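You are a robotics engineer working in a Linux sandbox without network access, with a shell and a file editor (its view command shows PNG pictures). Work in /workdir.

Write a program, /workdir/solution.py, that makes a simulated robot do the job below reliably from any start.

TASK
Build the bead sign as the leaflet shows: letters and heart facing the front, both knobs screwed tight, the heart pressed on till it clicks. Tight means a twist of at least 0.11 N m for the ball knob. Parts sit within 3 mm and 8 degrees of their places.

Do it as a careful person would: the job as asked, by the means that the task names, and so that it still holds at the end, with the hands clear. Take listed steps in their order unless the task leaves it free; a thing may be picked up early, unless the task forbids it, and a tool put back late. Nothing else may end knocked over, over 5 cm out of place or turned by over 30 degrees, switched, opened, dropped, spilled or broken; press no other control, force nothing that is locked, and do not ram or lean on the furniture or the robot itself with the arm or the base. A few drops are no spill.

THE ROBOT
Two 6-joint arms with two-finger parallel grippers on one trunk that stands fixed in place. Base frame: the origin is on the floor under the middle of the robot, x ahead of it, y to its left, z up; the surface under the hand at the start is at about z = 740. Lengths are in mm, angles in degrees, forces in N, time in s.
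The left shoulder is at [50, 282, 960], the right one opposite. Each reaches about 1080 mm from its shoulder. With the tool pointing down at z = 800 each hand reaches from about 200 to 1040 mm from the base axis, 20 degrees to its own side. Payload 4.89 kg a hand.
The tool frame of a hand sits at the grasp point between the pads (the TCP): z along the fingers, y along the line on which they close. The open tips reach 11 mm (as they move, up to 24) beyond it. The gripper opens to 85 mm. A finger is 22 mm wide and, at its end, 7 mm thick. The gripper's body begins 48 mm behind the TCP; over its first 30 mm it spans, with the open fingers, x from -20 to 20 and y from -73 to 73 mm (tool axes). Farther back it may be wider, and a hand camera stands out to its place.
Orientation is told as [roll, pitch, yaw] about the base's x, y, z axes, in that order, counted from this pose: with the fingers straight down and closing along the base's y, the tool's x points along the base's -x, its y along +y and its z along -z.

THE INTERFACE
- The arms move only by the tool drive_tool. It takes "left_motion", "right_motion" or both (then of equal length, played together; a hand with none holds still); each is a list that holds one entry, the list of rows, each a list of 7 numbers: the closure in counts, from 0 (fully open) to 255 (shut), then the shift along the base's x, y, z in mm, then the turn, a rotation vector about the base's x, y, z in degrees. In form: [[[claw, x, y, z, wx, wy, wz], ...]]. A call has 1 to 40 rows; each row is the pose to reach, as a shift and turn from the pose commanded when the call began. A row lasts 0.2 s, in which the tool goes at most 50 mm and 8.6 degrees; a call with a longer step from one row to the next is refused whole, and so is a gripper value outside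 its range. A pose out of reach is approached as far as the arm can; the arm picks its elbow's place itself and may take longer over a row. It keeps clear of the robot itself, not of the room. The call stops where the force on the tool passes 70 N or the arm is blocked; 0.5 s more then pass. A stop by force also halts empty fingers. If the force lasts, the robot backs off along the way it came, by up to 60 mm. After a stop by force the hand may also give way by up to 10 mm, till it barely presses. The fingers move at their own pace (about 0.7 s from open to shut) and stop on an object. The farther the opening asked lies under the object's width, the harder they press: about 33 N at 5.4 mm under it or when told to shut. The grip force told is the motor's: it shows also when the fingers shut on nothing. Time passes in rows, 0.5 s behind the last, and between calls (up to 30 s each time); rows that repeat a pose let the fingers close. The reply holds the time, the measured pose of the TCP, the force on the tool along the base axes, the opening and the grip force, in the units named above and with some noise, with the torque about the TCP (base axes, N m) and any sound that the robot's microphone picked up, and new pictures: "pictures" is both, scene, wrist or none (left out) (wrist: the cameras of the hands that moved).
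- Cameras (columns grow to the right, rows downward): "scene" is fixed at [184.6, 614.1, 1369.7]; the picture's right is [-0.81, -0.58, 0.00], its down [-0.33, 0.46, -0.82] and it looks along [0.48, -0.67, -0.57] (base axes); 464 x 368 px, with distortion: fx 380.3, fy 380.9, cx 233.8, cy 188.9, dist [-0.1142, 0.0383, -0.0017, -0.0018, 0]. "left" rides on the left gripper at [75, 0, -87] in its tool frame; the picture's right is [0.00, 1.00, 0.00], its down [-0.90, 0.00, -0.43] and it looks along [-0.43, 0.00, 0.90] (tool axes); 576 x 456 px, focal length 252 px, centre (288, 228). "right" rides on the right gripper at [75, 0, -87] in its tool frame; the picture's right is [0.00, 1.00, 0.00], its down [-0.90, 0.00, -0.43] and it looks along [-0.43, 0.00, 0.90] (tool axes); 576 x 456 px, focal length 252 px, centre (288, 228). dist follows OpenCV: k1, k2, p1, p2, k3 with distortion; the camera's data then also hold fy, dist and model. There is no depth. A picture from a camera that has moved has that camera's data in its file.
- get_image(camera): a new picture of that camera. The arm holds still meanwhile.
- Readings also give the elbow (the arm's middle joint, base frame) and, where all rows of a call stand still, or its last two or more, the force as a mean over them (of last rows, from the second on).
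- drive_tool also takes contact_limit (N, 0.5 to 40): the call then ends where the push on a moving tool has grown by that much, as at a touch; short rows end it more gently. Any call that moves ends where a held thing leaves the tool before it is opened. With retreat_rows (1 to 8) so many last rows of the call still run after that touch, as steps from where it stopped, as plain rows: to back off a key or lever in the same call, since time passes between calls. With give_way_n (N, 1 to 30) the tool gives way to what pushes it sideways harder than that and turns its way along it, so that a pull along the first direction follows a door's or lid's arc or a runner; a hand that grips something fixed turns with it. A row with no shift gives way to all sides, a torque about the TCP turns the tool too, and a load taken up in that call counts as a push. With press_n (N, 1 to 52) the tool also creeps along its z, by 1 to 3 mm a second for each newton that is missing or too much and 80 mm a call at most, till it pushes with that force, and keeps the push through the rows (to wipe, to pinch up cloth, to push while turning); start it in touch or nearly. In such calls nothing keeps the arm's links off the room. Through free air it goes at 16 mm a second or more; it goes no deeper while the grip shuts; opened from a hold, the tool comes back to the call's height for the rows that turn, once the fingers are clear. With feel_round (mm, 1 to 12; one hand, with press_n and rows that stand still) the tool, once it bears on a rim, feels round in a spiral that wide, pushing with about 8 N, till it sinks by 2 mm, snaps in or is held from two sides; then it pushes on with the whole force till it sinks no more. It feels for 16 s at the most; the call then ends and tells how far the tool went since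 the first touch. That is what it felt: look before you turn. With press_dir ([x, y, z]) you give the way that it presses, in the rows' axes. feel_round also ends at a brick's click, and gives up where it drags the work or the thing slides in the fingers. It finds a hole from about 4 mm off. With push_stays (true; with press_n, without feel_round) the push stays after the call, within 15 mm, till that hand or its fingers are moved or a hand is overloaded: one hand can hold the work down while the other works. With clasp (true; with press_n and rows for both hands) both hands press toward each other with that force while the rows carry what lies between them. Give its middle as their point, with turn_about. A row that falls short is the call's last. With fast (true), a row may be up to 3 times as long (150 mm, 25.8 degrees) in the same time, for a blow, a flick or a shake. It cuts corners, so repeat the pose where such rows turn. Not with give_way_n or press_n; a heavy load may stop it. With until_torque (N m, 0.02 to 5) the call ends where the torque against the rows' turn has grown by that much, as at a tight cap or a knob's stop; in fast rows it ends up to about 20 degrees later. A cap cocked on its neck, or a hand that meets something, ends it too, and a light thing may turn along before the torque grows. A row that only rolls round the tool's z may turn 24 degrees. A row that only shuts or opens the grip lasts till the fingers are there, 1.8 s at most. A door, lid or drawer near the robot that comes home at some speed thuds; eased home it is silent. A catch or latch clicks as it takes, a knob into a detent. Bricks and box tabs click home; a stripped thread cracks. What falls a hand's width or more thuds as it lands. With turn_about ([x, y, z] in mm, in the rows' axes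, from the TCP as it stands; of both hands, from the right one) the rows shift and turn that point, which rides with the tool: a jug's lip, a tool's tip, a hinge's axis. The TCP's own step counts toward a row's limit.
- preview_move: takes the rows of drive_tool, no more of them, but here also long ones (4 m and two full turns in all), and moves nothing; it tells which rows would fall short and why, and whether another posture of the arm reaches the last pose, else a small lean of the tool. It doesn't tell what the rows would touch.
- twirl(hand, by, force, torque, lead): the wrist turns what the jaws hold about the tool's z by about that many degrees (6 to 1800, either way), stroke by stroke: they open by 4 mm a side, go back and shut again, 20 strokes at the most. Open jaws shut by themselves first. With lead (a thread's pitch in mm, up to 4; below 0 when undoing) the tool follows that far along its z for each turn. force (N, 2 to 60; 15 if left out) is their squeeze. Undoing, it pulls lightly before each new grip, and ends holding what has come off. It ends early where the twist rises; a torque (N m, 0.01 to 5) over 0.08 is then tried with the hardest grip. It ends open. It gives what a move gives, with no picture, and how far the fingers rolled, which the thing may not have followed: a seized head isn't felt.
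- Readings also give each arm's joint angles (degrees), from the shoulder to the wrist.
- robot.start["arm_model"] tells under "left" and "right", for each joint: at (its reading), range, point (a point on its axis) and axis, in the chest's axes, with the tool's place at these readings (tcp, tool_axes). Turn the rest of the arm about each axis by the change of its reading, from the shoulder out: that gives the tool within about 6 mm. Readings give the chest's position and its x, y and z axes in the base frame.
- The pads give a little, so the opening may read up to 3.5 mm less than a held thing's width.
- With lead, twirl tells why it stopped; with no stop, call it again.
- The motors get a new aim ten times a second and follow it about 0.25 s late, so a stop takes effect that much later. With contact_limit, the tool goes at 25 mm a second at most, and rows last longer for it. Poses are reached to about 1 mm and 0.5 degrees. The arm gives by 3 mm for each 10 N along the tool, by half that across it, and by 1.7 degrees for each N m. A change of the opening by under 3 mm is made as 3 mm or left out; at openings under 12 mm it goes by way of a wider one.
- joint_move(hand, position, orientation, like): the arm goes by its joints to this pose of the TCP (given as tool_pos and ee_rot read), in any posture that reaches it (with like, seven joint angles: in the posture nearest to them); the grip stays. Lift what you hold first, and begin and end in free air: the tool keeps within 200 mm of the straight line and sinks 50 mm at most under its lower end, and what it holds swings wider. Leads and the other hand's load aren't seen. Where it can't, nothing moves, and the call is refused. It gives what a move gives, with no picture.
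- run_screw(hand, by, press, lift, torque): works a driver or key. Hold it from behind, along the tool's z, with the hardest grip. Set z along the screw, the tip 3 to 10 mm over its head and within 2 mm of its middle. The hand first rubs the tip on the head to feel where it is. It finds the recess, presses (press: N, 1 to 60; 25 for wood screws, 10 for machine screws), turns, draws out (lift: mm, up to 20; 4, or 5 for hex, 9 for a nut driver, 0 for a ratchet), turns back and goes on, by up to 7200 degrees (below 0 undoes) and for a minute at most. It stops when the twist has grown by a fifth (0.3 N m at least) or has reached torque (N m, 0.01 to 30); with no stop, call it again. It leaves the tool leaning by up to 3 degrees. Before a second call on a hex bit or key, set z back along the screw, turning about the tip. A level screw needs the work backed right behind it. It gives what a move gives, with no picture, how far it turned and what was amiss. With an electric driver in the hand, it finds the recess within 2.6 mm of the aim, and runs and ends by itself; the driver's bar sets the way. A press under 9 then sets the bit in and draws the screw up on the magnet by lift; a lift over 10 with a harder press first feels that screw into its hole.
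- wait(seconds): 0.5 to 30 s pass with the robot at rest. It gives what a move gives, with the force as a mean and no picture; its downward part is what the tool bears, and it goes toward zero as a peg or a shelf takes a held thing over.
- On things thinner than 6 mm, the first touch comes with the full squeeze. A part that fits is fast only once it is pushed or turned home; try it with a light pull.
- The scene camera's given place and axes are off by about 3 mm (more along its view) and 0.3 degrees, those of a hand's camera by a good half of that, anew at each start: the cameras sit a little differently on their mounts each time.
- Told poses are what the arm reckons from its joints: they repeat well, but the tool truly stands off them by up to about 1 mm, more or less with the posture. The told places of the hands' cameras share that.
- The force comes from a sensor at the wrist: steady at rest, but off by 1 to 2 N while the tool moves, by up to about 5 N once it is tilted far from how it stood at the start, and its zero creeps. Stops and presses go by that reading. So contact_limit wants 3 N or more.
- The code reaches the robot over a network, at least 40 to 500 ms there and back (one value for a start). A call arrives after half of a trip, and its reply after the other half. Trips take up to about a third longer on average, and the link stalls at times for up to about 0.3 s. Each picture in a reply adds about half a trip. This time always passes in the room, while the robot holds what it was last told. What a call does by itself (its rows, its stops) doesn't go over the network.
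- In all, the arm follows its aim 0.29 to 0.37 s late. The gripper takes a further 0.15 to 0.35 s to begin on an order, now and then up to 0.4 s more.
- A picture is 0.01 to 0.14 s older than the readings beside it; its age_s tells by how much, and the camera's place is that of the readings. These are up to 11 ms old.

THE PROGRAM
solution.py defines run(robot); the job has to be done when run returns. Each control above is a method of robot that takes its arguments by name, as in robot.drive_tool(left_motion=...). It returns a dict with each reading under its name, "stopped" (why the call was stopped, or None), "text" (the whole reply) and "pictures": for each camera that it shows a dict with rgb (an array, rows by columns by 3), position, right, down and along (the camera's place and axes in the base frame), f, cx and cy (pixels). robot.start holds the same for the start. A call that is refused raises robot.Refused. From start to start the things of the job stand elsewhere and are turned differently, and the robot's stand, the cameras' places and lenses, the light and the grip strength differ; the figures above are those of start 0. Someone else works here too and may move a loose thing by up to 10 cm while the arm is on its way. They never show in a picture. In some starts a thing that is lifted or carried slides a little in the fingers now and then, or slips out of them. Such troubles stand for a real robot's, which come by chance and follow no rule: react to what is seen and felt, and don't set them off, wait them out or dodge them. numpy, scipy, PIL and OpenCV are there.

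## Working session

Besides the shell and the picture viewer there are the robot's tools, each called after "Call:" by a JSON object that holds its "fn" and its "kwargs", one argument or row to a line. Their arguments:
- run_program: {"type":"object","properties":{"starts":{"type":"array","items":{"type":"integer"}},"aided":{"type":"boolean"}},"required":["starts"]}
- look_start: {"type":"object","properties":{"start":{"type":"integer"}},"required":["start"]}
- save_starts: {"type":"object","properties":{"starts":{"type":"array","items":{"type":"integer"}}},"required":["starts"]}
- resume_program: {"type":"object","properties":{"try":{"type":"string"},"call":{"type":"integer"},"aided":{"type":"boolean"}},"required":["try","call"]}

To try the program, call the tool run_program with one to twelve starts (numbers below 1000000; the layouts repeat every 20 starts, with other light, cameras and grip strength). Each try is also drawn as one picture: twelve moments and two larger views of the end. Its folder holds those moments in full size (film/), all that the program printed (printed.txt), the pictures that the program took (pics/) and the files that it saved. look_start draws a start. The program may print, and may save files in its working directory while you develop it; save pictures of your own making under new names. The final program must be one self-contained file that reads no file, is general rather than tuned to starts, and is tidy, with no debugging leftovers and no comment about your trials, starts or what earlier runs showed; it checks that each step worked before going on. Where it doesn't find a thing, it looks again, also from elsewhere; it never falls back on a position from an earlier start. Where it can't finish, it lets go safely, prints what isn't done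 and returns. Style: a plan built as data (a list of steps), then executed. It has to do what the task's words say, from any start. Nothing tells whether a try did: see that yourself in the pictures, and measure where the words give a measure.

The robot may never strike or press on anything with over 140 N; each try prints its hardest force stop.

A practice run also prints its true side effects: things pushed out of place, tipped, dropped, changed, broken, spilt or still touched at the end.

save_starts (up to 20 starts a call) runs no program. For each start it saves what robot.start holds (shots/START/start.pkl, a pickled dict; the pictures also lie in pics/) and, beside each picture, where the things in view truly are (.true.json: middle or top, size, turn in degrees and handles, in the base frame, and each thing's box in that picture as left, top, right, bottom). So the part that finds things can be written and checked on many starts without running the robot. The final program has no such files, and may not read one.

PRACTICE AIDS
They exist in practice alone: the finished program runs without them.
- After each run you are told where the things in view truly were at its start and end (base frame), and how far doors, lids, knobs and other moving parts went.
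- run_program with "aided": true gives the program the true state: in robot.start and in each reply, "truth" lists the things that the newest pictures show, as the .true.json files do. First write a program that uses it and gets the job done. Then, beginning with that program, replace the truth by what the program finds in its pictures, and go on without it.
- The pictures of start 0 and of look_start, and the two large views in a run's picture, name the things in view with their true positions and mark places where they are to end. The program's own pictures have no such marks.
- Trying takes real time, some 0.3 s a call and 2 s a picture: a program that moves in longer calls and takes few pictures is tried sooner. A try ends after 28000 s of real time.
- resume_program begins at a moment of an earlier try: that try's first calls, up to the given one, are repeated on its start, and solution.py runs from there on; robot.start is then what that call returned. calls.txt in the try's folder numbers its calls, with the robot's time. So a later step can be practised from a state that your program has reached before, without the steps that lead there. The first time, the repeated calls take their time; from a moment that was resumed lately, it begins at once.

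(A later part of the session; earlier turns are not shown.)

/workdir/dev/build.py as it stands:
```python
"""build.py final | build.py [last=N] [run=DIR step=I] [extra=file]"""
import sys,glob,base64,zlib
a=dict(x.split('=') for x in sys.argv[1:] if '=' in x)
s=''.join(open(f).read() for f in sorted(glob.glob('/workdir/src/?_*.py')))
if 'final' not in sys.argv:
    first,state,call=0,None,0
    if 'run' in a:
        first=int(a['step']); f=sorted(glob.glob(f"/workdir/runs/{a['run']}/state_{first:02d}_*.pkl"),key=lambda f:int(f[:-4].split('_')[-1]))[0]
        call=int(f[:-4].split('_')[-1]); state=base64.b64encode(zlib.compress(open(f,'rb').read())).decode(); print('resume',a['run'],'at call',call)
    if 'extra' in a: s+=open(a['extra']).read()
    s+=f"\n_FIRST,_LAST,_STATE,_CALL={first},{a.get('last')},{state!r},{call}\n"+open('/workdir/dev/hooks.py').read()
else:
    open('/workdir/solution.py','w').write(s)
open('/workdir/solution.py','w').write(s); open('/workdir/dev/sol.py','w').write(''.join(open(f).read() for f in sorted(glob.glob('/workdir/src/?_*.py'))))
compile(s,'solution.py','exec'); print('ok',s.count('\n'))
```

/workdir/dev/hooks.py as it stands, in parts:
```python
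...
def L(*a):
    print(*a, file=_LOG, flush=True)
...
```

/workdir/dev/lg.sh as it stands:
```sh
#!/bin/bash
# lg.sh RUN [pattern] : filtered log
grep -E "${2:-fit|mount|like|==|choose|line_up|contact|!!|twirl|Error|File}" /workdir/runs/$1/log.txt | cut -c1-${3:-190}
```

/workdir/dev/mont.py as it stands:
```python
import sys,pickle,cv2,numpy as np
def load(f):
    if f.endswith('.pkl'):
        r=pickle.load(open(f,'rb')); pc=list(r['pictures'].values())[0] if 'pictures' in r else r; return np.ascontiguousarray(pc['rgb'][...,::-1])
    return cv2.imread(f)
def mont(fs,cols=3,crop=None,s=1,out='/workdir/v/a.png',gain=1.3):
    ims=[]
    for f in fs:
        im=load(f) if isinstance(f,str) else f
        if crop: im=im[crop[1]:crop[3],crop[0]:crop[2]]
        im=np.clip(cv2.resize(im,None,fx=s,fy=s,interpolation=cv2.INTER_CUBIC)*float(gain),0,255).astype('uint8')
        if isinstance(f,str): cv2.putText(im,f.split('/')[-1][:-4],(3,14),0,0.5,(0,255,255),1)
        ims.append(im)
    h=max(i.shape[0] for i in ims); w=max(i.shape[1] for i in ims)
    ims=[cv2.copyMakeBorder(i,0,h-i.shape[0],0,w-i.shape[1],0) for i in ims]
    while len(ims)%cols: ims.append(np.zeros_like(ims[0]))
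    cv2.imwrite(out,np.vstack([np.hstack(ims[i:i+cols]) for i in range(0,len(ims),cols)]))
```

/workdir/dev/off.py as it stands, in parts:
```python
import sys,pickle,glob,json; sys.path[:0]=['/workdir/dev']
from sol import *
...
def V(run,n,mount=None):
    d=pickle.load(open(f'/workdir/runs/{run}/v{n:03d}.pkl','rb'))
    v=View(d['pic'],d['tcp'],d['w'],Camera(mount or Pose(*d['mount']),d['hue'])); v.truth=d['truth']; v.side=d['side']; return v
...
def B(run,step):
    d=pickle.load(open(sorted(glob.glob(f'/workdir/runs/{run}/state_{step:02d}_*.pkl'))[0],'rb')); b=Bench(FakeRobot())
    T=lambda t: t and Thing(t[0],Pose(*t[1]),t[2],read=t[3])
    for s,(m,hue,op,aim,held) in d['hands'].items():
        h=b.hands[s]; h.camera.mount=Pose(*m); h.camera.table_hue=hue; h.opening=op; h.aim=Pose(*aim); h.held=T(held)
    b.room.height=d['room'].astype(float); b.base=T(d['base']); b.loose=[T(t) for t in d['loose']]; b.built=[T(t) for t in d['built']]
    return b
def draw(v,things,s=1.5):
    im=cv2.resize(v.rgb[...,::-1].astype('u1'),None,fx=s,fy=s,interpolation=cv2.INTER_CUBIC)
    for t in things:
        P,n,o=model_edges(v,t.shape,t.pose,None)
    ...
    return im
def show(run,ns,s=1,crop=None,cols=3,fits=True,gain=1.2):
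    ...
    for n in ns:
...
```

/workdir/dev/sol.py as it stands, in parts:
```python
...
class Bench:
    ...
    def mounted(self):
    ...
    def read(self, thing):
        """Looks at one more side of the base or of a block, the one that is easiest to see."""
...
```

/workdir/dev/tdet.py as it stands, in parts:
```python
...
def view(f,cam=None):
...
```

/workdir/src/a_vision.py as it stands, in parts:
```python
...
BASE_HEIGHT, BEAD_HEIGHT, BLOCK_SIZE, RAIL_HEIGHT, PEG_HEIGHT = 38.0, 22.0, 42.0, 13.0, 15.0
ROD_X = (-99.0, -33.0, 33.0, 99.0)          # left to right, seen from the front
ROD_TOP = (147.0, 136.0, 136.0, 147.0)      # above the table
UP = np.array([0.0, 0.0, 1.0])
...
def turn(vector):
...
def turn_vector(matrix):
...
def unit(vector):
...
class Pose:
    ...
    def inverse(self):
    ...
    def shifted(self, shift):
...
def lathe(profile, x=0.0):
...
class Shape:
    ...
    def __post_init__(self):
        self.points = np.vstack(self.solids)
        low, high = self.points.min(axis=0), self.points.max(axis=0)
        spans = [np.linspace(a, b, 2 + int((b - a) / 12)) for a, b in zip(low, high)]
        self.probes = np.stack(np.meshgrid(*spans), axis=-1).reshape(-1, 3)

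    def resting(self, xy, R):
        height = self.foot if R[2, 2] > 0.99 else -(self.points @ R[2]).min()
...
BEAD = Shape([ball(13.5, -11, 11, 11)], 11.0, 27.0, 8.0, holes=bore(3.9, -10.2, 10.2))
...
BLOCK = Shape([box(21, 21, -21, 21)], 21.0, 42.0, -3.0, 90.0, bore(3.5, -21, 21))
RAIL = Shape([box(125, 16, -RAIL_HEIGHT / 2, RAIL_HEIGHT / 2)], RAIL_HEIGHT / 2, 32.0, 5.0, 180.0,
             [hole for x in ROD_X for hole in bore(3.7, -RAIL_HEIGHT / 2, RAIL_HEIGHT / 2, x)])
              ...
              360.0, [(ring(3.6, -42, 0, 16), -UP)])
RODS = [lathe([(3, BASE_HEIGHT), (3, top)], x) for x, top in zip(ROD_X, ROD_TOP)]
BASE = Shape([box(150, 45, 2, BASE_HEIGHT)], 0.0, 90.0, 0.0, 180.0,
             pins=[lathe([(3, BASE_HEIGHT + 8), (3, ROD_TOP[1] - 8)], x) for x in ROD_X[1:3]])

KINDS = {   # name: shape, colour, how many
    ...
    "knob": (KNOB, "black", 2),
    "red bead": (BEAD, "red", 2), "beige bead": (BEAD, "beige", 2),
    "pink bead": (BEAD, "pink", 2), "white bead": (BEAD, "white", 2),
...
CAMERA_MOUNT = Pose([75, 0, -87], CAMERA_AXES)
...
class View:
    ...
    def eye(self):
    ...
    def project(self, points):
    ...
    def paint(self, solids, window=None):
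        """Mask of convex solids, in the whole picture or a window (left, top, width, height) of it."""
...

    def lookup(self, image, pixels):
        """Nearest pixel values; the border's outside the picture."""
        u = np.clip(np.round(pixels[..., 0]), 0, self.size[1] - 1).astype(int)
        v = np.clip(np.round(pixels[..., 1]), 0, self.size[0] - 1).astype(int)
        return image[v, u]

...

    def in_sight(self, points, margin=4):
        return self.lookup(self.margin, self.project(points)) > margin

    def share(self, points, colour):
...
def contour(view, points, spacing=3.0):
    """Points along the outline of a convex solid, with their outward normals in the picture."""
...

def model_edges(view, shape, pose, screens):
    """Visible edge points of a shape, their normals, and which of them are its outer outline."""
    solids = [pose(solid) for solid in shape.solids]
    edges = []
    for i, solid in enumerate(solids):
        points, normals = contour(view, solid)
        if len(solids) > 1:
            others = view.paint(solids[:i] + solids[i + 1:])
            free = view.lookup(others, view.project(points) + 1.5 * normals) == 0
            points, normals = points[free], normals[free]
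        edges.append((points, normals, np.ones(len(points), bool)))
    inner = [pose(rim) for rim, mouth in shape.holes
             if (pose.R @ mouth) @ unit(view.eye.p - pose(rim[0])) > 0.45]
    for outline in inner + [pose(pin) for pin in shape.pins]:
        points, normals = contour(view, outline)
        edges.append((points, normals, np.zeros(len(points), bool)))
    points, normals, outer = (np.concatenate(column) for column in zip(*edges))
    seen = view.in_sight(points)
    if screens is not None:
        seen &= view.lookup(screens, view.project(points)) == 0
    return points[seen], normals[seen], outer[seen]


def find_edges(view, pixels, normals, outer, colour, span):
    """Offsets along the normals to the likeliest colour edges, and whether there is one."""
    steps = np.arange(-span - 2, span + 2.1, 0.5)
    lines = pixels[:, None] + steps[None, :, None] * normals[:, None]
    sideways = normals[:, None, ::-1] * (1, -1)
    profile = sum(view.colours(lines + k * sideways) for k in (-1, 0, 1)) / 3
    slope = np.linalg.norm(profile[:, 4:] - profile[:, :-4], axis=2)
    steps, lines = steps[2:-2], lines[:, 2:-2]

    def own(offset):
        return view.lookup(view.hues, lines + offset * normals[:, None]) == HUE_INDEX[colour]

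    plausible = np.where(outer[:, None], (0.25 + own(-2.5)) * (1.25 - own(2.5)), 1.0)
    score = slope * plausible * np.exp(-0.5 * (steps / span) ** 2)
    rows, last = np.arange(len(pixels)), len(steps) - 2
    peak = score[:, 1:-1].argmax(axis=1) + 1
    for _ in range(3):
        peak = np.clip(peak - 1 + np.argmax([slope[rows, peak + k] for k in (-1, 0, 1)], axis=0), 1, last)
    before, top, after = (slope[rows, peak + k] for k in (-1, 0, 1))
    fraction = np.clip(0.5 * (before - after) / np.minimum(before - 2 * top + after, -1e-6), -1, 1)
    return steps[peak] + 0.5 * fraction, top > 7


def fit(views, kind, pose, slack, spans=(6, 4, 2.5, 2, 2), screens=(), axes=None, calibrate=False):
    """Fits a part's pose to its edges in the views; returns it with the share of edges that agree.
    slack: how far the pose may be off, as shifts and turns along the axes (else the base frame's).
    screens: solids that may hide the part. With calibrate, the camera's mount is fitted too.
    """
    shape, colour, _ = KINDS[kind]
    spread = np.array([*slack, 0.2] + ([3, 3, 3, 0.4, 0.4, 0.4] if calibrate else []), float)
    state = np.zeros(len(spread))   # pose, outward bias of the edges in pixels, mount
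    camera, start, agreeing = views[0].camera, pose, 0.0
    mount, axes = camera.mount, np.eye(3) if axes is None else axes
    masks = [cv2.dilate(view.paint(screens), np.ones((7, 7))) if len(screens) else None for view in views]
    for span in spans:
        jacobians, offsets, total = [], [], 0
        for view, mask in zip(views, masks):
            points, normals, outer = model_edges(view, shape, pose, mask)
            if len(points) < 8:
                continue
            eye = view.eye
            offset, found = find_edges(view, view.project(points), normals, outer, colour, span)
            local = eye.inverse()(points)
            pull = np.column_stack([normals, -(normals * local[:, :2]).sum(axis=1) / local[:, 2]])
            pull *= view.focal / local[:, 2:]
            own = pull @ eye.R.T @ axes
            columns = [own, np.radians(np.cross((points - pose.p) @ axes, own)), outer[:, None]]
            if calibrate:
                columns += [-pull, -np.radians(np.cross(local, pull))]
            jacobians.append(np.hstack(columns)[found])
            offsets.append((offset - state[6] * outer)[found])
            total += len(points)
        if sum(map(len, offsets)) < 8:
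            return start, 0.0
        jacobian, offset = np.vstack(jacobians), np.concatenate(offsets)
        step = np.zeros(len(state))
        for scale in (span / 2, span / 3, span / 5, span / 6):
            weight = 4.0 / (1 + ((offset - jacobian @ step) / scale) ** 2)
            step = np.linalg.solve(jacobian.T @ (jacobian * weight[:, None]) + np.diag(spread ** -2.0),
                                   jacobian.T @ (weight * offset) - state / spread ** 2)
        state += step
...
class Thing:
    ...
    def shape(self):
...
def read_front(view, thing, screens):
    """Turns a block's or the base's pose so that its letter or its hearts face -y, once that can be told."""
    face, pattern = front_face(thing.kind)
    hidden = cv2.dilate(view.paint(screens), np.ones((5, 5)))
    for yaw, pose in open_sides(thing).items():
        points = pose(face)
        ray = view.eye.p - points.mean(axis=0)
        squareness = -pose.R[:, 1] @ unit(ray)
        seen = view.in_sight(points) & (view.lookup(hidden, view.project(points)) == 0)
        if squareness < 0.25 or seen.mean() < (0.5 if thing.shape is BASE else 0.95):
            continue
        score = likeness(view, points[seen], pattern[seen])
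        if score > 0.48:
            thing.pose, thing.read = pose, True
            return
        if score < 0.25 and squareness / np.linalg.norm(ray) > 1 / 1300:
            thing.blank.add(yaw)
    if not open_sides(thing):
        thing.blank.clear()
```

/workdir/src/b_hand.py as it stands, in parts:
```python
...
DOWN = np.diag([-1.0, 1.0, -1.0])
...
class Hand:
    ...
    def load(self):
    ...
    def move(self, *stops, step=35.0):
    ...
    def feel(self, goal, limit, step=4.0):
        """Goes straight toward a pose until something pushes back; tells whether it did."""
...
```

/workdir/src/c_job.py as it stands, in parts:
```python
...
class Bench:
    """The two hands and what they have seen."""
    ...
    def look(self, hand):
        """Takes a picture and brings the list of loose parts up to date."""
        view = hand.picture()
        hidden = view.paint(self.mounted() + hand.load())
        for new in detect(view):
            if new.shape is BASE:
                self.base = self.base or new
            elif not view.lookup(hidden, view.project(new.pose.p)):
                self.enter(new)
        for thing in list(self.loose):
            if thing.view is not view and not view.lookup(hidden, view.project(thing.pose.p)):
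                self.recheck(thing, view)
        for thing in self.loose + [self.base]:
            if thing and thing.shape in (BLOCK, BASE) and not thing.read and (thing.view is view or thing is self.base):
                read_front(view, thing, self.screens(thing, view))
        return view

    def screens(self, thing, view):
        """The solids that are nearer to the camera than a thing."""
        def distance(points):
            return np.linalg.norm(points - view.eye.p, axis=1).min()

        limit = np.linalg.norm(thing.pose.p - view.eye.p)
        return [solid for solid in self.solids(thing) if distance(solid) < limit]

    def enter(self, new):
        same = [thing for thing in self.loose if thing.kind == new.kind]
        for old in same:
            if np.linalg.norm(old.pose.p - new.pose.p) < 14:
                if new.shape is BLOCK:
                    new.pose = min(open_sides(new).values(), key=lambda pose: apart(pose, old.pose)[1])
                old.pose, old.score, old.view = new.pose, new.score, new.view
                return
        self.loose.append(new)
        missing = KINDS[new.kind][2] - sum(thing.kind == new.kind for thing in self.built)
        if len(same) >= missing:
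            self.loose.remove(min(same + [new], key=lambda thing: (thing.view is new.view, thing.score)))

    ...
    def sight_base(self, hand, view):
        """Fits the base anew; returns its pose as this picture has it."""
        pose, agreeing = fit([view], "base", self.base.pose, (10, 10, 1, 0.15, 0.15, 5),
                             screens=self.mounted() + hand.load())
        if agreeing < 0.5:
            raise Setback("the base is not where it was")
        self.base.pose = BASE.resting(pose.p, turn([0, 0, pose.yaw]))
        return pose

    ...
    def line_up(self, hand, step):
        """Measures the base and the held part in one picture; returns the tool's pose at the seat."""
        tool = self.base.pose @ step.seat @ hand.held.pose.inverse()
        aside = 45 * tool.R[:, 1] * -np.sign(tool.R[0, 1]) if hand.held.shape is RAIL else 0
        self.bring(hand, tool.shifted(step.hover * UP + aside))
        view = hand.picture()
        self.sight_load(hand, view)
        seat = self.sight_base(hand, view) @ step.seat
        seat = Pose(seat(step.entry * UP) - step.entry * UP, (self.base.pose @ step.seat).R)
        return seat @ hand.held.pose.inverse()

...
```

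View /workdir/v/a.png

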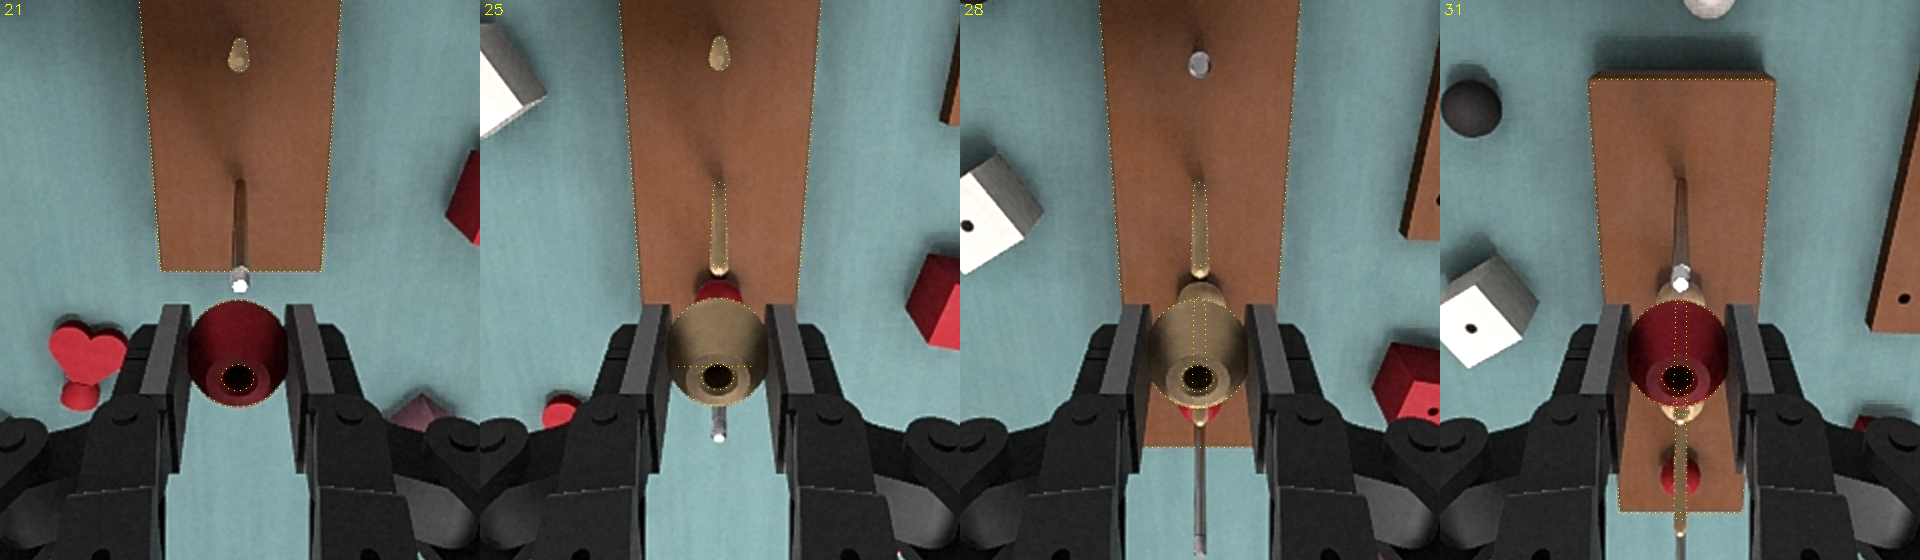

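```bash
cd /workdir; python3 - <<'E'
s=open('/workdir/src/a_vision.py').read()
a=s.index("def model_edges("); b=s.index("def find_edges(")
s=s[:a]+'''def model_edges(view, shape, pose, screens):
    """Visible edge points of a shape, their normals, and which of them are its outer outline."""
    def facing_camera(outlines, least):
        return [pose(outline) for outline, normal in outlines
                if (pose.R @ normal) @ unit(view.eye.p - pose(outline.mean(axis=0))) > least]

    solids = [pose(solid) for solid in shape.solids]
    whole = view.paint(solids)
    edges = []
    for outline in facing_camera(shape.faces, 0.3) or solids:
        points, normals = contour(view, outline)
        outer = view.lookup(whole, view.project(points) + 2 * normals) == 0
        keep = outer | bool(shape.faces)
        edges.append((points[keep], normals[keep], outer[keep]))
    for outline in facing_camera(shape.holes, 0.45) + [pose(pin) for pin in shape.pins]:
        points, normals = contour(view, outline)
        keep = ~np.isclose(pose.inverse()(points)[:, 2], BASE_HEIGHT, atol=6) | (shape is not BASE)
        edges.append((points[keep], normals[keep], np.zeros(keep.sum(), bool)))
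    points, normals, outer = (np.concatenate(column) for column in zip(*edges))
    seen = view.in_sight(points)
    if screens is not None:
        seen &= view.lookup(screens, view.project(points)) == 0
    return points[seen], normals[seen], outer[seen]


'''+s[b:]
s=s.replace('''        self.points = np.vstack(self.solids)
''','''        self.points = np.vstack(self.solids)
        self.faces = []     # of a box: corners and normal
        if len(self.points) == 8:
            self.faces = [(self.points[self.points @ normal == (self.points @ normal).max()], normal)
                          for normal in np.vstack([np.eye(3), -np.eye(3)])]
''')
s=s.replace("RODS = [lathe([(3, BASE_HEIGHT), (3, top)], x) for x, top in zip(ROD_X, ROD_TOP)]","RODS = [lathe([(3, BASE_HEIGHT), (3, top - 2), (1.5, top)], x) for x, top in zip(ROD_X, ROD_TOP)]")
s=s.replace("""180.0,
             pins=[lathe([(3, BASE_HEIGHT + 8), (3, ROD_TOP[1] - 8)], x) for x in ROD_X[1:3]])""","180.0, pins=RODS)")
s=s.replace("            total += len(points)\n","            total += np.sum(outer | found)\n")
open('/workdir/src/a_vision.py','w').write(s)
E
python3 dev/build.py last=17; python3 - <<'E'
import sys; sys.path.insert(0,'/workdir/dev')
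from off import *
run='009_start0'; ims=[]
P0=Pose([659.5,-60,740],turn([0,0,-90]))
for ns,hs in ((range(7,13),[]),(range(13,19),[21,25,28,31])):
    vs=[V(run,n,CAMERA_MOUNT) for n in ns]
    for v in vs: v.camera=vs[0].camera
    p,ag=fit(vs,'base',P0,(10,10,0.4,.03,.03,10),(8,5,3,2,2,2),calibrate=True); d=CAMERA_MOUNT.inverse()@vs[0].camera.mount
    print(p.p,p.yaw,ag,d.p,turn_vector(d.R))
    for n in hs:
        v=V(run,n,vs[0].camera.mount); b=B(run,{21:4,25:5,28:6,31:7}[n])
        h,ag2=fit([v],'red bead' if n in(21,31) else 'beige bead',v.tool@Pose([0,0,16],DOWN),(3,1,1.5,.5,1,.3),axes=v.tool.R)
        for sh in (0,3,-3):
            q,ag=fit([v],'base',P0.shifted([0,sh,0]),(10,10,1,.15,.15,5),screens=b.mounted()+[h(BEAD.points)])
            print(n,sh,q.p,turn_vector(q.R@P0.R.T),round(ag,2),q([ROD_X[hs.index(n)],0,147]),(v.tool.inverse()@h).p)
        ims.append(draw(v,[Thing('base',q)],6)[6*110:6*260,6*258:6*318].copy())
mont(ims,4,gain=1.2)
E
```

```text
ok 1306
[659.45 -60.23 739.99] -90.15959912823286 0.8964968152866242 [ 0.1   1.96 -0.33] [0.12 0.14 0.12]
[660.   -59.47 739.91] -90.00679150080369 0.9081521739130435 [ 0.57  0.21 -5.28] [ 0.21 -0.02 -0.05]
21 0 [660.49 -59.65 740.01] [-0.06 -0.02 -0.04] 0.97 [660.51  39.52 886.89] [-1.42  0.08 15.76]
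21 3 [660.49 -59.65 740.01] [-0.06 -0.02 -0.04] 0.97 [660.51  39.51 886.9 ] [-1.42  0.08 15.76]
21 -3 [660.49 -59.66 740.  ] [-0.07 -0.02 -0.04] 0.97 [660.51  39.51 886.89] [-1.42  0.08 15.76]
25 0 [660.14 -59.33 740.54] [ 0.11 -0.11 -0.05] 0.9 [659.89 -26.61 887.6 ] [-0.3   0.07 14.88]
25 3 [660.14 -59.32 740.51] [ 0.11 -0.1  -0.04] 0.91 [659.9  -26.61 887.57] [-0.3   0.07 14.88]
25 -3 [660.14 -59.33 740.5 ] [ 0.11 -0.1  -0.04] 0.91 [659.9  -26.61 887.56] [-0.3   0.07 14.88]
28 0 [660.1  -59.87 740.06] [-0.09 -0.09 -0.04] 0.93 [659.84 -92.63 887.11] [-0.56 -0.01 14.48]
28 3 [660.1  -59.87 740.1 ] [-0.1  -0.1  -0.04] 0.93 [659.83 -92.6  887.16] [-0.56 -0.01 14.48]
28 -3 [660.1  -59.87 740.1 ] [-0.11 -0.1  -0.04] 0.93 [659.83 -92.6  887.16] [-0.56 -0.01 14.48]
31 0 [659.84 -59.11 739.72] [-0.18 -0.1   0.02] 0.93 [ 659.62 -157.66  887.02] [-1.24  0.07 15.48]
31 3 [659.84 -59.11 739.72] [-0.18 -0.1   0.02] 0.93 [ 659.62 -157.66  887.02] [-1.24  0.07 15.48]
31 -3 [659.84 -59.12 739.72] [-0.18 -0.1   0.02] 0.93 [ 659.62 -157.66  887.03] [-1.24  0.07 15.48]
```

View /workdir/v/a.png

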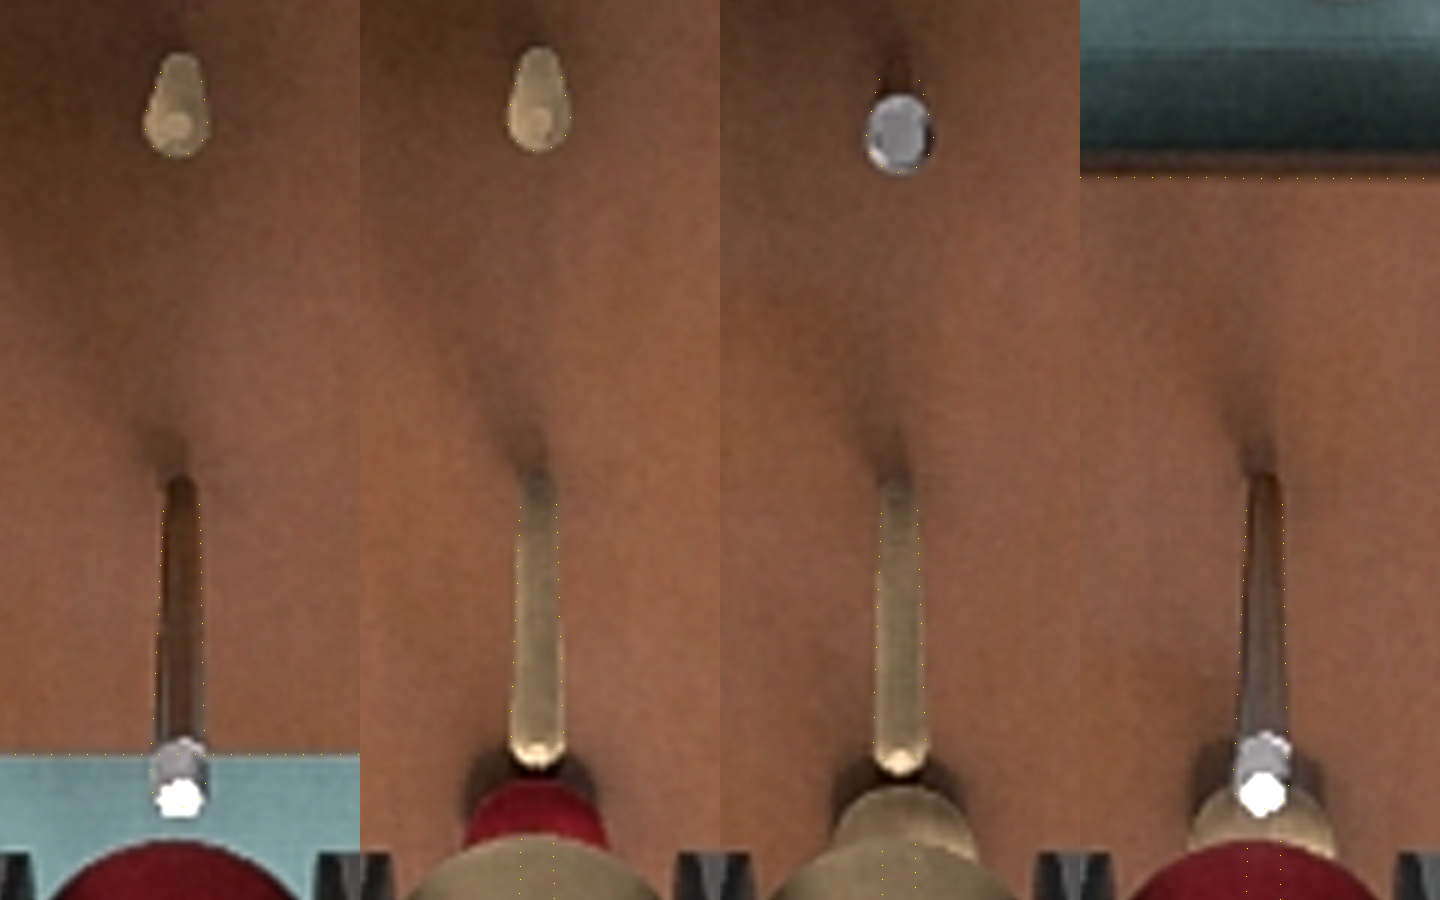

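Call:
{"fn": "run_program", "kwargs": {
  "starts": [0],
  "aided": true
}}

```text
start 0: the program ran to its end; ended at 361 s after 164 calls; force stops 0; side effects: ls block1 is still touched; picture: runs/010_start0/film.png
truly, at the start (base frame, mm): sign base middle [659.0, -60.0, 814.0], turned -90.0 degrees; red sign bead middle [572.0, -257.0, 751.0], turned -72.0 degrees; beige sign bead middle [644.0, -390.0, 751.0], turned -125.0 degrees; beige sign bead middle [766.0, -271.0, 751.0], turned -108.0 degrees; red sign bead middle [568.0, -182.0, 751.0], turned -107.0 degrees; pink sign bead middle [488.0, -371.0, 751.0], turned -81.0 degrees; white sign bead middle [645.0, -248.0, 751.0], turned -95.0 degrees; white sign bead middle [683.0, -332.0, 751.0], turned -73.0 degrees; pink sign bead middle [575.0, -316.0, 751.0], turned -127.0 degrees; red letter block middle [512.0, 55.0, 761.0], turned 169.0 degrees; white letter block middle [782.0, -72.0, 761.0], turned 121.0 degrees; pink letter block middle [528.0, 236.0, 761.0], turned 140.0 degrees; grey letter block middle [831.0, 256.0, 761.0], turned -133.0 degrees; top rail middle [517.0, -175.0, 754.0], turned 88.0 degrees; ball knob middle [771.0, -192.0, 754.0], turned -107.0 degrees; ball knob middle [803.0, -330.0, 754.0], turned -159.0 degrees
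truly, at the end (base frame, mm): sign base middle [659.0, -60.0, 814.0], turned -90.0 degrees; red sign bead middle [660.0, -159.0, 789.0], turned 23.0 degrees; beige sign bead middle [660.0, -93.0, 789.0], turned -16.0 degrees; beige sign bead middle [659.0, -27.0, 789.0], turned -16.0 degrees; red sign bead middle [659.0, 39.0, 789.0], turned -11.0 degrees; white sign bead middle [645.0, -248.0, 751.0], turned -95.0 degrees; red letter block middle [659.0, 39.0, 821.0], turned -98.0 degrees; white letter block middle [662.0, -40.0, 919.0], turned -90.0 degrees; pink letter block middle [528.0, 236.0, 761.0], turned 140.0 degrees; grey letter block middle [831.0, 256.0, 761.0], turned -133.0 degrees; top rail middle [517.0, -175.0, 754.0], turned 88.0 degrees; ball knob middle [771.0, -192.0, 754.0], turned -107.0 degrees; heart topper middle [765.0, 174.0, 750.0], turned -15.0 degrees; leaflet middle [967.0, -13.0, 873.0], turned -86.0 degrees; pink silk rose middle [591.0, 535.0, 760.0], turned -27.0 degrees
on.py", line 1303, in run
    _run(_Proxy(robot))
    ~~~~^^^^^^^^^^^^^^^
  File "solution.py", line 1211, in run
    action(bench, *arguments)
    ~~~~~~^^^^^^^^^^^^^^^^^^^
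  File "solution.py", line 1289, in g
    return action(b, *a)
  File "solution.py", line 1140, in thread
    tool = self.engage(hand, self.line_up(hand, step), step.entry, 8)
  File "solution.py", line 1128, in engage
    raise Setback(f"the {hand.held.kind} would not go on")
<run_path>.Setback: the O block would not go on

calls 164 clock 361.0 cpu 14 setbacks ['#164 the O block would not go on']
```

```bash
cd /workdir; dev/lg.sh 010_start0 | sed -n '/step 8/,$p' | head -34; python3 - <<'E'
import sys; sys.path.insert(0,'/workdir/dev')
from off import *
F=pickle.load(open('/workdir/runs/010_start0/fits.pkl','rb'))
ns=[m for m,k,p,R,w in F if w in('sight_load','check_seated') and 'block' in k]
show('010_start0',ns,s=2,crop=(168,20,408,380),cols=4)
E
```

```text
== step 8 thread (Seat(kind='L block', x=-99.0, z=60.0, tip=147.0, yaw=0.0),) call 107 t253
  choose L block [512.   54.4 760.8] r[  0.    0.  168.9] cost 1.1 right pick [512.   54.4 786.1] r[  0.    0.  -11.1] direct True
  choose L block [512.3  55.9 760.9] r[ -0.    0.  168.8] cost 0.4 right pick [512.3  55.9 786.2] r[  0.    0.  -11.2] direct True
   #112 t266 drive r n16 {'contact_limit': 7} p[512.7  56.  786.1] r[ -0.2   0.1 -11.3] F[ 0.2 -0.2  0.2] Tz0.020 w57.7 
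   fit[sight_load] L block v33 ag 0.99 d[-0.13, 0.05, 0.46] w[-0.22, 0.01, -0.06] -> [659.6  39.9 932.3] r[ -0.2  -0.1 -89.9]
   fit[sight_base] base v33 ag 1.00 d[0.57, 1.33, -0.55] w[0.06, -0.04, -0.05] -> [660.3 -57.9 739.5] r[  0.    0.1 -89.9]
  line_up [660.   40.8 846.3] r[-0.2 -0.  90. ] held [-0.1  0.1 25.8] r[179.8   0.   -0.1]
   #119 t281 drive r n9 {'contact_limit': 4} p[659.8  40.7 925.6] r[ 0.   0.1 90. ] F[ 0.1 -0.4  0.1] Tz0.010 w42.1 
   #120 t282 drive r n21 {'contact_limit': 6} p[659.9  40.7 925.6] r[-0.1  0.1 90. ] F[ 0.2 -0.1  1. ] Tz0.010 w42.1 stopped in row 3 (right hand): the force on the tool changed by as much a
   fit[sight_base] base v34 ag 0.95 d[0.23, -1.9, -0.24] w[-0.05, -0.04, -0.0] -> [660.6 -59.8 739.8] r[  0.   -0.  -89.9]
   fit[check_seated] L block v34 ag 0.89 d[-0.4, 1.05, 0.43] w[-0.06, -0.04, -7.28] -> [660.   40.3 821.1] r[  0.1  -0.1 -97.2]
== step 9 thread (Seat(kind='O block', x=-33.0, z=60.0, tip=136.0, yaw=0.0),) call 123 t286
   like O block 90 sq0.43 0.73
  choose O block [782.  -72.  760.9] r[  0.   -0.  121.4] cost 1.1 right pick [782.  -72.  786.3] r[  0.    0.  -58.6] direct True
  choose O block [782.2 -72.  761.1] r[ -0.    0.  121.5] cost 0.7 right pick [782.2 -72.  786.4] r[  0.    0.  -58.5] direct True
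   #132 t312 drive r n15 {'contact_limit': 7} p[782.1 -71.7 785.9] r[  0.1   0.1 -58.6] F[ 0.3 -0.3  0.1] Tz0.030 w58.1 
   fit[sight_load] O block v37 ag 0.99 d[-0.78, 0.03, 0.05] w[0.15, 0.31, -0.04] -> [660.6 -26.2 933. ] r[  0.2  -0.3 -89.8]
   fit[sight_base] base v37 ag 0.99 d[-0.29, -10.86, -0.37] w[0.11, -0.07, -0.04] -> [660.3 -70.7 739.6] r[  0.1   0.1 -90. ]
  line_up [660.2 -38.9 846.1] r[ 0.2 -0.3 90. ] held [-0.8  0.  25.4] r[-179.8    0.3   -0. ]
   #139 t327 drive r n9 {'contact_limit': 4} p[660.3 -38.8 924.3] r[ 0.2 -0.5 90.1] F[ 0.2 -0.5  0.9] Tz0.000 w42.1 stopped in row 5 (right hand): the force on the tool changed by as much as
   #141 t330 drive r n9 {'contact_limit': 4} p[661.5 -39.  924.3] r[-0.1 -0.1 90.1] F[ 0.2 -0.3  0.8] Tz0.010 w42.1 stopped in row 5 (right hand): the force on the tool changed by as much as
   #143 t332 drive r n9 {'contact_limit': 4} p[660.3 -37.3 924.2] r[ 0.2 -0.5 89.6] F[ 0.2 -0.5  0.7] Tz0.010 w42.1 stopped in row 5 (right hand): the force on the tool changed by as much as
   #145 t335 drive r n9 {'contact_limit': 4} p[659.4 -37.8 924.3] r[ 0.6 -0.2 90.1] F[ 0.2 -0.2  0.8] Tz0.010 w42.1 stopped in row 5 (right hand): the force on the tool changed by as much as
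   #147 t338 drive r n9 {'contact_limit': 4} p[658.9 -39.4 924.2] r[-0.1 -0.1 90.1] F[ 0.1 -0.4  0.7] Tz0.010 w42.1 stopped in row 5 (right hand): the force on the tool changed by as much as
   #149 t341 drive r n9 {'contact_limit': 4} p[659.7 -40.3 924.3] r[ 0.2 -0.5 90.1] F[-0.5 -0.5  0.7] Tz0.010 w42.1 stopped in row 5 (right hand): the force on the tool changed by as much as
   #151 t343 drive r n9 {'contact_limit': 4} p[660.6 -39.6 924.1] r[-0.1 -0.3 89.7] F[ 0.1 -0.3  0.8] Tz0.000 w42.1 stopped in row 5 (right hand): the force on the tool changed by as much as
   #153 t346 drive r n9 {'contact_limit': 4} p[662.2 -36.8 924.2] r[ 0.4  0.  90.3] F[ 0.3 -0.6  1. ] Tz0.010 w42.1 stopped in row 5 (right hand): the force on the tool changed by as much as
   #155 t349 drive r n9 {'contact_limit': 4} p[659.8 -37.4 924.1] r[ 0.3 -0.7 89.8] F[0.3 0.  0.9] Tz0.010 w42.1 stopped in row 5 (right hand): the force on the tool changed by as much as wa
   #157 t352 drive r n9 {'contact_limit': 4} p[658.2 -38.1 924.3] r[ 0.  -0.3 89.8] F[0.1 0.1 0.7] Tz0.010 w42.1 stopped in row 6 (right hand): the force on the tool changed by as much as wa
   #159 t354 drive r n9 {'contact_limit': 4} p[657.8 -41.  924.2] r[ 0.  -0.3 90.3] F[ 0.  -0.2  0.5] Tz-0.010 w42.1 stopped in row 5 (right hand): the force on the tool changed by as much a
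   #161 t357 drive r n9 {'contact_limit': 4} p[660.8 -41.1 924.2] r[ 0.4  0.  89.7] F[ 0.1 -0.3  0.6] Tz-0.010 w42.1 stopped in row 5 (right hand): the force on the tool changed by as much a
   #163 t360 drive r n9 {'contact_limit': 4} p[663.3 -39.4 924.1] r[-0.1 -0.4 90.2] F[-0.3 -0.6  1.2] Tz0.000 w42.1 stopped in row 5 (right hand): the force on the tool changed by as much as
!! SETBACK the O block would not go on
  File "solution.py", line 1303, in run
```

View /workdir/v/a.png

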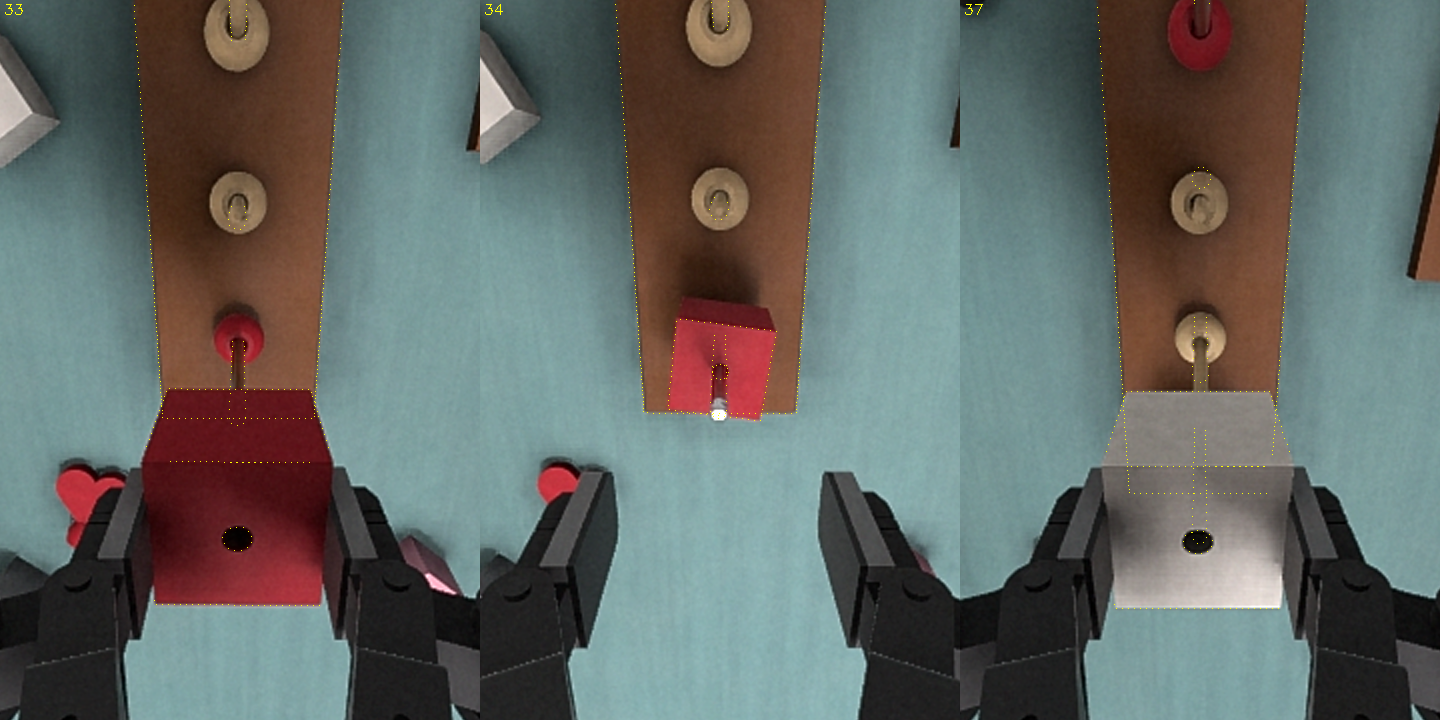

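```bash
cd /workdir; python3 - <<'E'
s=open('/workdir/src/a_vision.py').read()
s=s.replace('''    def lookup(self, image''','''    def nearness(self, solids):
        """For each pixel, how far away the nearest solid in or next to it begins."""
        depth = np.full(self.size, np.inf, np.float32)
        for solid in solids:
            near = np.linalg.norm(np.vstack([solid, solid.mean(axis=0)]) - self.eye.p, axis=1).min()
            np.minimum(depth, near, out=depth, where=self.paint([solid]) > 0)
        return cv2.erode(depth, np.ones((5, 5)))

    def lookup(self, image''')
s=s.replace('''    def in_sight(self, points, margin=4):
        return self.lookup(self.margin, self.project(points)) > margin
''','''    def in_sight(self, points, nearness=None):
        pixels = self.project(points)
        seen = self.lookup(self.margin, pixels) > 4
        if nearness is not None:
            seen &= np.linalg.norm(points - self.eye.p, axis=-1) < self.lookup(nearness, pixels)
        return seen
''')
s=s.replace("def model_edges(view, shape, pose, screens):","def model_edges(view, shape, pose, nearness):")
s=s.replace('''    for outline in facing_camera(shape.holes, 0.45) + [pose(pin) for pin in shape.pins]:
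        points, normals = contour(view, outline)
        keep = ~np.isclose(pose.inverse()(points)[:, 2], BASE_HEIGHT, atol=6) | (shape is not BASE)
        edges.append((points[keep], normals[keep], np.zeros(keep.sum(), bool)))
''','''    for outline in facing_camera(shape.holes, 0.45):
        points, normals = contour(view, outline)
        edges.append((points, normals, np.zeros(len(points), bool)))
    for pin in shape.pins:
        points, normals = contour(view, pose(pin), 1.5)
        keep = pose.inverse()(points)[:, 2] > pin[:, 2].min() + 3
        edges.append((points[keep], normals[keep], np.zeros(keep.sum(), bool)))
''')
s=s.replace('''    seen = view.in_sight(points)
    if screens is not None:
        seen &= view.lookup(screens, view.project(points)) == 0
''','''    seen = view.in_sight(points, nearness)
''')
s=s.replace("    masks = [cv2.dilate(view.paint(screens), np.ones((7, 7))) if len(screens) else None for view in views]\n","    nearnesses = [view.nearness(screens) if screens else None for view in views]\n")
s=s.replace("for view, mask in zip(views, masks):","for view, nearness in zip(views, nearnesses):").replace("model_edges(view, shape, pose, mask)","model_edges(view, shape, pose, nearness)")
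s=s.replace("    hidden = cv2.dilate(view.paint(screens), np.ones((5, 5)))\n","    nearness = view.nearness(screens)\n").replace("view.in_sight(points) & (view.lookup(hidden, view.project(points)) == 0)","view.in_sight(points, nearness)")
open('/workdir/src/a_vision.py','w').write(s)
s=open('/workdir/src/c_job.py').read()
a=s.index("    def screens(self"); b=s.index("    def enter(")
s=s[:a]+s[b:]
s=s.replace("self.screens(thing, view)","self.solids(thing)")
s=s.replace("(10, 10, 1, 0.15, 0.15, 5),\n","(1.5, 1.5, 1, 0.15, 0.15, 1), (3, 2.5, 2, 2),\n")
s=s.replace("        aside = 45 * tool.R[:, 1] * -np.sign(tool.R[0, 1]) if hand.held.shape is RAIL else 0\n","        aside = tool.R @ {RAIL: (0, -45 * np.sign(tool.R[0, 1]), 0), BLOCK: (-25, 0, 0)}.get(hand.held.shape, (0, 0, 0))\n")
open('/workdir/src/c_job.py','w').write(s)
E
cat > dev/x1.py <<'E'

def _engage(self, hand, tool, entry, depth):
    for d in [(0,0),(0,.8),(0,1.6),(0,2.4),(0,-.8),(0,-1.6),(0,-2.4),(.8,0),(1.6,0),(2.4,0),(-.8,0),(-1.6,0),(-2.4,0)]:
        trial = tool.shifted([*d,0])
        hand.move(trial.shifted((entry + 8) * UP))
        st=hand.feel(trial.shifted((entry - 25) * UP), 5, 1.5)
        L('PROBE',d,st,np.round(hand.pose.p-tool.p-entry*UP,1),hand.force)
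        hand.move(hand.aim.shifted((tool.p[2]+entry+8-hand.aim.p[2])*UP))
    hand.move(tool.shifted((entry + 5) * UP)); hand.feel(tool.shifted((entry - depth) * UP), 5, 1.5)
    return tool
Bench.engage=_engage
E
python3 dev/build.py run=010_start0 step=8 last=10 extra=dev/x1.py
```

```text
resume 010_start0 at call 107
ok 1322
```

Call:
{"fn": "resume_program", "kwargs": {
  "try": "runs/010_start0",
  "call": 107,
  "aided": true
}}

```text
start 0: the program ran to its end; ended at 516 s after 124 calls; force stops 0; side effects: none; picture: runs/011_start0/film.png
truly, at the start (base frame, mm): sign base middle [659.0, -60.0, 814.0], turned -90.0 degrees; red sign bead middle [572.0, -257.0, 751.0], turned -72.0 degrees; beige sign bead middle [644.0, -390.0, 751.0], turned -125.0 degrees; beige sign bead middle [766.0, -271.0, 751.0], turned -108.0 degrees; red sign bead middle [568.0, -182.0, 751.0], turned -107.0 degrees; pink sign bead middle [488.0, -371.0, 751.0], turned -81.0 degrees; white sign bead middle [645.0, -248.0, 751.0], turned -95.0 degrees; white sign bead middle [683.0, -332.0, 751.0], turned -73.0 degrees; pink sign bead middle [575.0, -316.0, 751.0], turned -127.0 degrees; red letter block middle [512.0, 55.0, 761.0], turned 169.0 degrees; white letter block middle [782.0, -72.0, 761.0], turned 121.0 degrees; pink letter block middle [528.0, 236.0, 761.0], turned 140.0 degrees; grey letter block middle [831.0, 256.0, 761.0], turned -133.0 degrees; top rail middle [517.0, -175.0, 754.0], turned 88.0 degrees; ball knob middle [771.0, -192.0, 754.0], turned -107.0 degrees; ball knob middle [803.0, -330.0, 754.0], turned -159.0 degrees
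truly, at the end (base frame, mm): sign base middle [659.0, -60.0, 814.0], turned -90.0 degrees; red sign bead middle [660.0, -159.0, 789.0], turned 23.0 degrees; beige sign bead middle [660.0, -93.0, 789.0], turned -16.0 degrees; beige sign bead middle [659.0, -27.0, 789.0], turned -16.0 degrees; red sign bead middle [659.0, 39.0, 789.0], turned -11.0 degrees; white sign bead middle [645.0, -248.0, 751.0], turned -95.0 degrees; white sign bead middle [683.0, -332.0, 751.0], turned -73.0 degrees; pink sign bead middle [575.0, -316.0, 751.0], turned -127.0 degrees; red letter block middle [660.0, 39.0, 821.0], turned -91.0 degrees; white letter block middle [659.0, -27.0, 821.0], turned -90.0 degrees; pink letter block middle [528.0, 236.0, 761.0], turned 140.0 degrees; grey letter block middle [831.0, 256.0, 761.0], turned -133.0 degrees; top rail middle [517.0, -175.0, 754.0], turned 88.0 degrees; ball knob middle [771.0, -192.0, 754.0], turned -107.0 degrees; ball knob middle [803.0, -330.0, 754.0], turned -159.0 degrees; heart topper middle [765.0, 174.0, 750.0], turned -15.0 degrees
calls 231 clock 515.9 cpu 3 setbacks None
```

```bash
cd /workdir; dev/lg.sh 011_start0 "fit|==|PROBE|line_up|limit': 6" 150
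```

```text
== step 8 thread (Seat(kind='L block', x=-99.0, z=60.0, tip=147.0, yaw=0.0),) call 107 t0
   fit[sight_load] L block v2 ag 1.00 d[-0.04, 0.05, 0.28] w[0.03, -0.2, -0.09] -> [659.5  65.  932.7] r[  0.1   0.1 -89.8]
   fit[sight_base] base v2 ag 0.92 d[0.84, -0.72, 0.52] w[0.13, -0.07, -0.03] -> [660.6 -60.  740.5] r[  0.1   0.1 -89.9]
  line_up [660.3  38.7 847.4] r[ 0.   0.2 90. ] held [-0.   0.  25.6] r[-180.    -0.2   -0.1]
PROBE (0, 0) True [ 0.2  0.3 -9.1] [0.2 0.1 1.4]
PROBE (0, 0.8) True [-0.4  0.6 -9. ] [ 0.1 -0.3  0.9]
PROBE (0, 1.6) False [  0.5   1.7 -25.2] [-0.4 -0.3  0.2]
PROBE (0, 2.4) True [-0.3  2.4 -8.8] [-0.1 -0.5  1.2]
PROBE (0, -0.8) True [ 0.5 -0.8 -1. ] [ 0.3 -0.8  1. ]
PROBE (0, -1.6) True [ 0.  -2.1 -0.9] [ 0.2 -0.8  0.7]
PROBE (0, -2.4) True [-0.2 -2.1 -0.8] [ 0.1 -0.6  1.3]
PROBE (0.8, 0) True [ 1.5  0.1 -1. ] [ 0.3 -0.8  0.8]
PROBE (1.6, 0) True [ 1.   0.1 -1. ] [ 0.2 -0.3  0.9]
PROBE (2.4, 0) True [ 2.5 -0.3 -1. ] [ 0.2 -0.2  1.1]
PROBE (-0.8, 0) True [-0.7  0.9 -9.1] [0.1 0.  0.9]
PROBE (-1.6, 0) True [-1.7 -0.7 -0.9] [ 0.  -0.5  0.7]
PROBE (-2.4, 0) True [-2.5  0.1 -1. ] [ 0.3 -0.2  0.7]
   #159 t351 drive r n21 {'contact_limit': 6} p[660.2  39.4 925.3] r[ 0.1  0.1 90. ] F[-0.3 -0.1  1.1] Tz0.010 w42.1 stopped in row 3 (right hand): th
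   fit[sight_base] base v3 ag 0.89 d[-0.0, 0.27, 0.04] w[0.09, -0.05, -0.03] -> [660.6 -59.7 740. ] r[  0.1   0.1 -89.9]
   fit[check_seated] L block v3 ag 0.93 d[-0.08, 0.94, -0.83] w[-0.08, -0.02, -1.08] -> [660.3  40.1 820.4] r[  0.1   0.  -91. ]
== step 9 thread (Seat(kind='O block', x=-33.0, z=60.0, tip=136.0, yaw=0.0),) call 162 t355
   fit[sight_load] O block v9 ag 0.99 d[-0.26, 0.03, 0.22] w[-0.04, 0.11, -0.32] -> [660.4  -1.3 932.8] r[ -0.1  -0.2 -89.6]
   fit[sight_base] base v9 ag 0.93 d[-0.24, 1.27, -1.37] w[0.05, -0.11, -0.01] -> [660.3 -58.4 738.6] r[  0.1   0.1 -89.9]
  line_up [660.  -25.9 845.2] r[-0.  -0.1 89.7] held [-0.3  0.  25.5] r[180.    0.1  -0.3]
PROBE (0, 0) False [  0.3  -0.3 -24.6] [0.4 0.  0.1]
PROBE (0, 0.8) True [0.2 0.1 0.5] [ 0.7 -0.7 -0.5]
PROBE (0, 1.6) True [-0.1  2.3  3.5] [0.2 0.  0.6]
PROBE (0, 2.4) True [-0.   2.1  3.4] [ 0.4 -0.6  0.5]
PROBE (0, -0.8) False [  0.5  -0.4 -24.9] [ 0.1 -0.1 -0.4]
PROBE (0, -1.6) False [  0.2  -1.2 -24.5] [ 0.3 -0.3  0.2]
PROBE (0, -2.4) True [ -0.   -1.5 -20.6] [ 0.1  0.9 -0.7]
PROBE (0.8, 0) False [  0.5  -0.7 -24.5] [ 0.2  0.  -0.3]
PROBE (1.6, 0) False [  1.2  -0.6 -25. ] [-2.8 -0.5  0.7]
PROBE (2.4, 0) True [ 2.8 -0.4  3.6] [-0.3 -0.3  0.9]
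PROBE (-0.8, 0) False [ -0.3  -0.2 -24.9] [ 1.3 -1.1  0. ]
PROBE (-1.6, 0) True [ -0.7  -0.4 -10.3] [ 1.7 -0.6 -1.4]
PROBE (-2.4, 0) True [-1.  -0.4 -0.1] [ 0.9 -0.7 -1.2]
   #228 t511 drive r n18 {'contact_limit': 6} p[660.2 -26.  846.9] r[ 0.   0.  89.5] F[ 0.1 -0.2  0.7] Tz0.000 w42.1 stopped in row 18 (right hand): t
   fit[sight_base] base v10 ag 0.86 d[0.12, -0.91, 0.04] w[-0.02, -0.18, 0.0] -> [660.5 -59.3 740. ] r[  0.2  -0.  -89.9]
   fit[check_seated] O block v10 ag 0.96 d[0.12, 0.18, 0.77] w[-0.05, 0.02, -0.19] -> [660.3 -26.1 821.8] r[  0.2  -0.1 -90.1]
```

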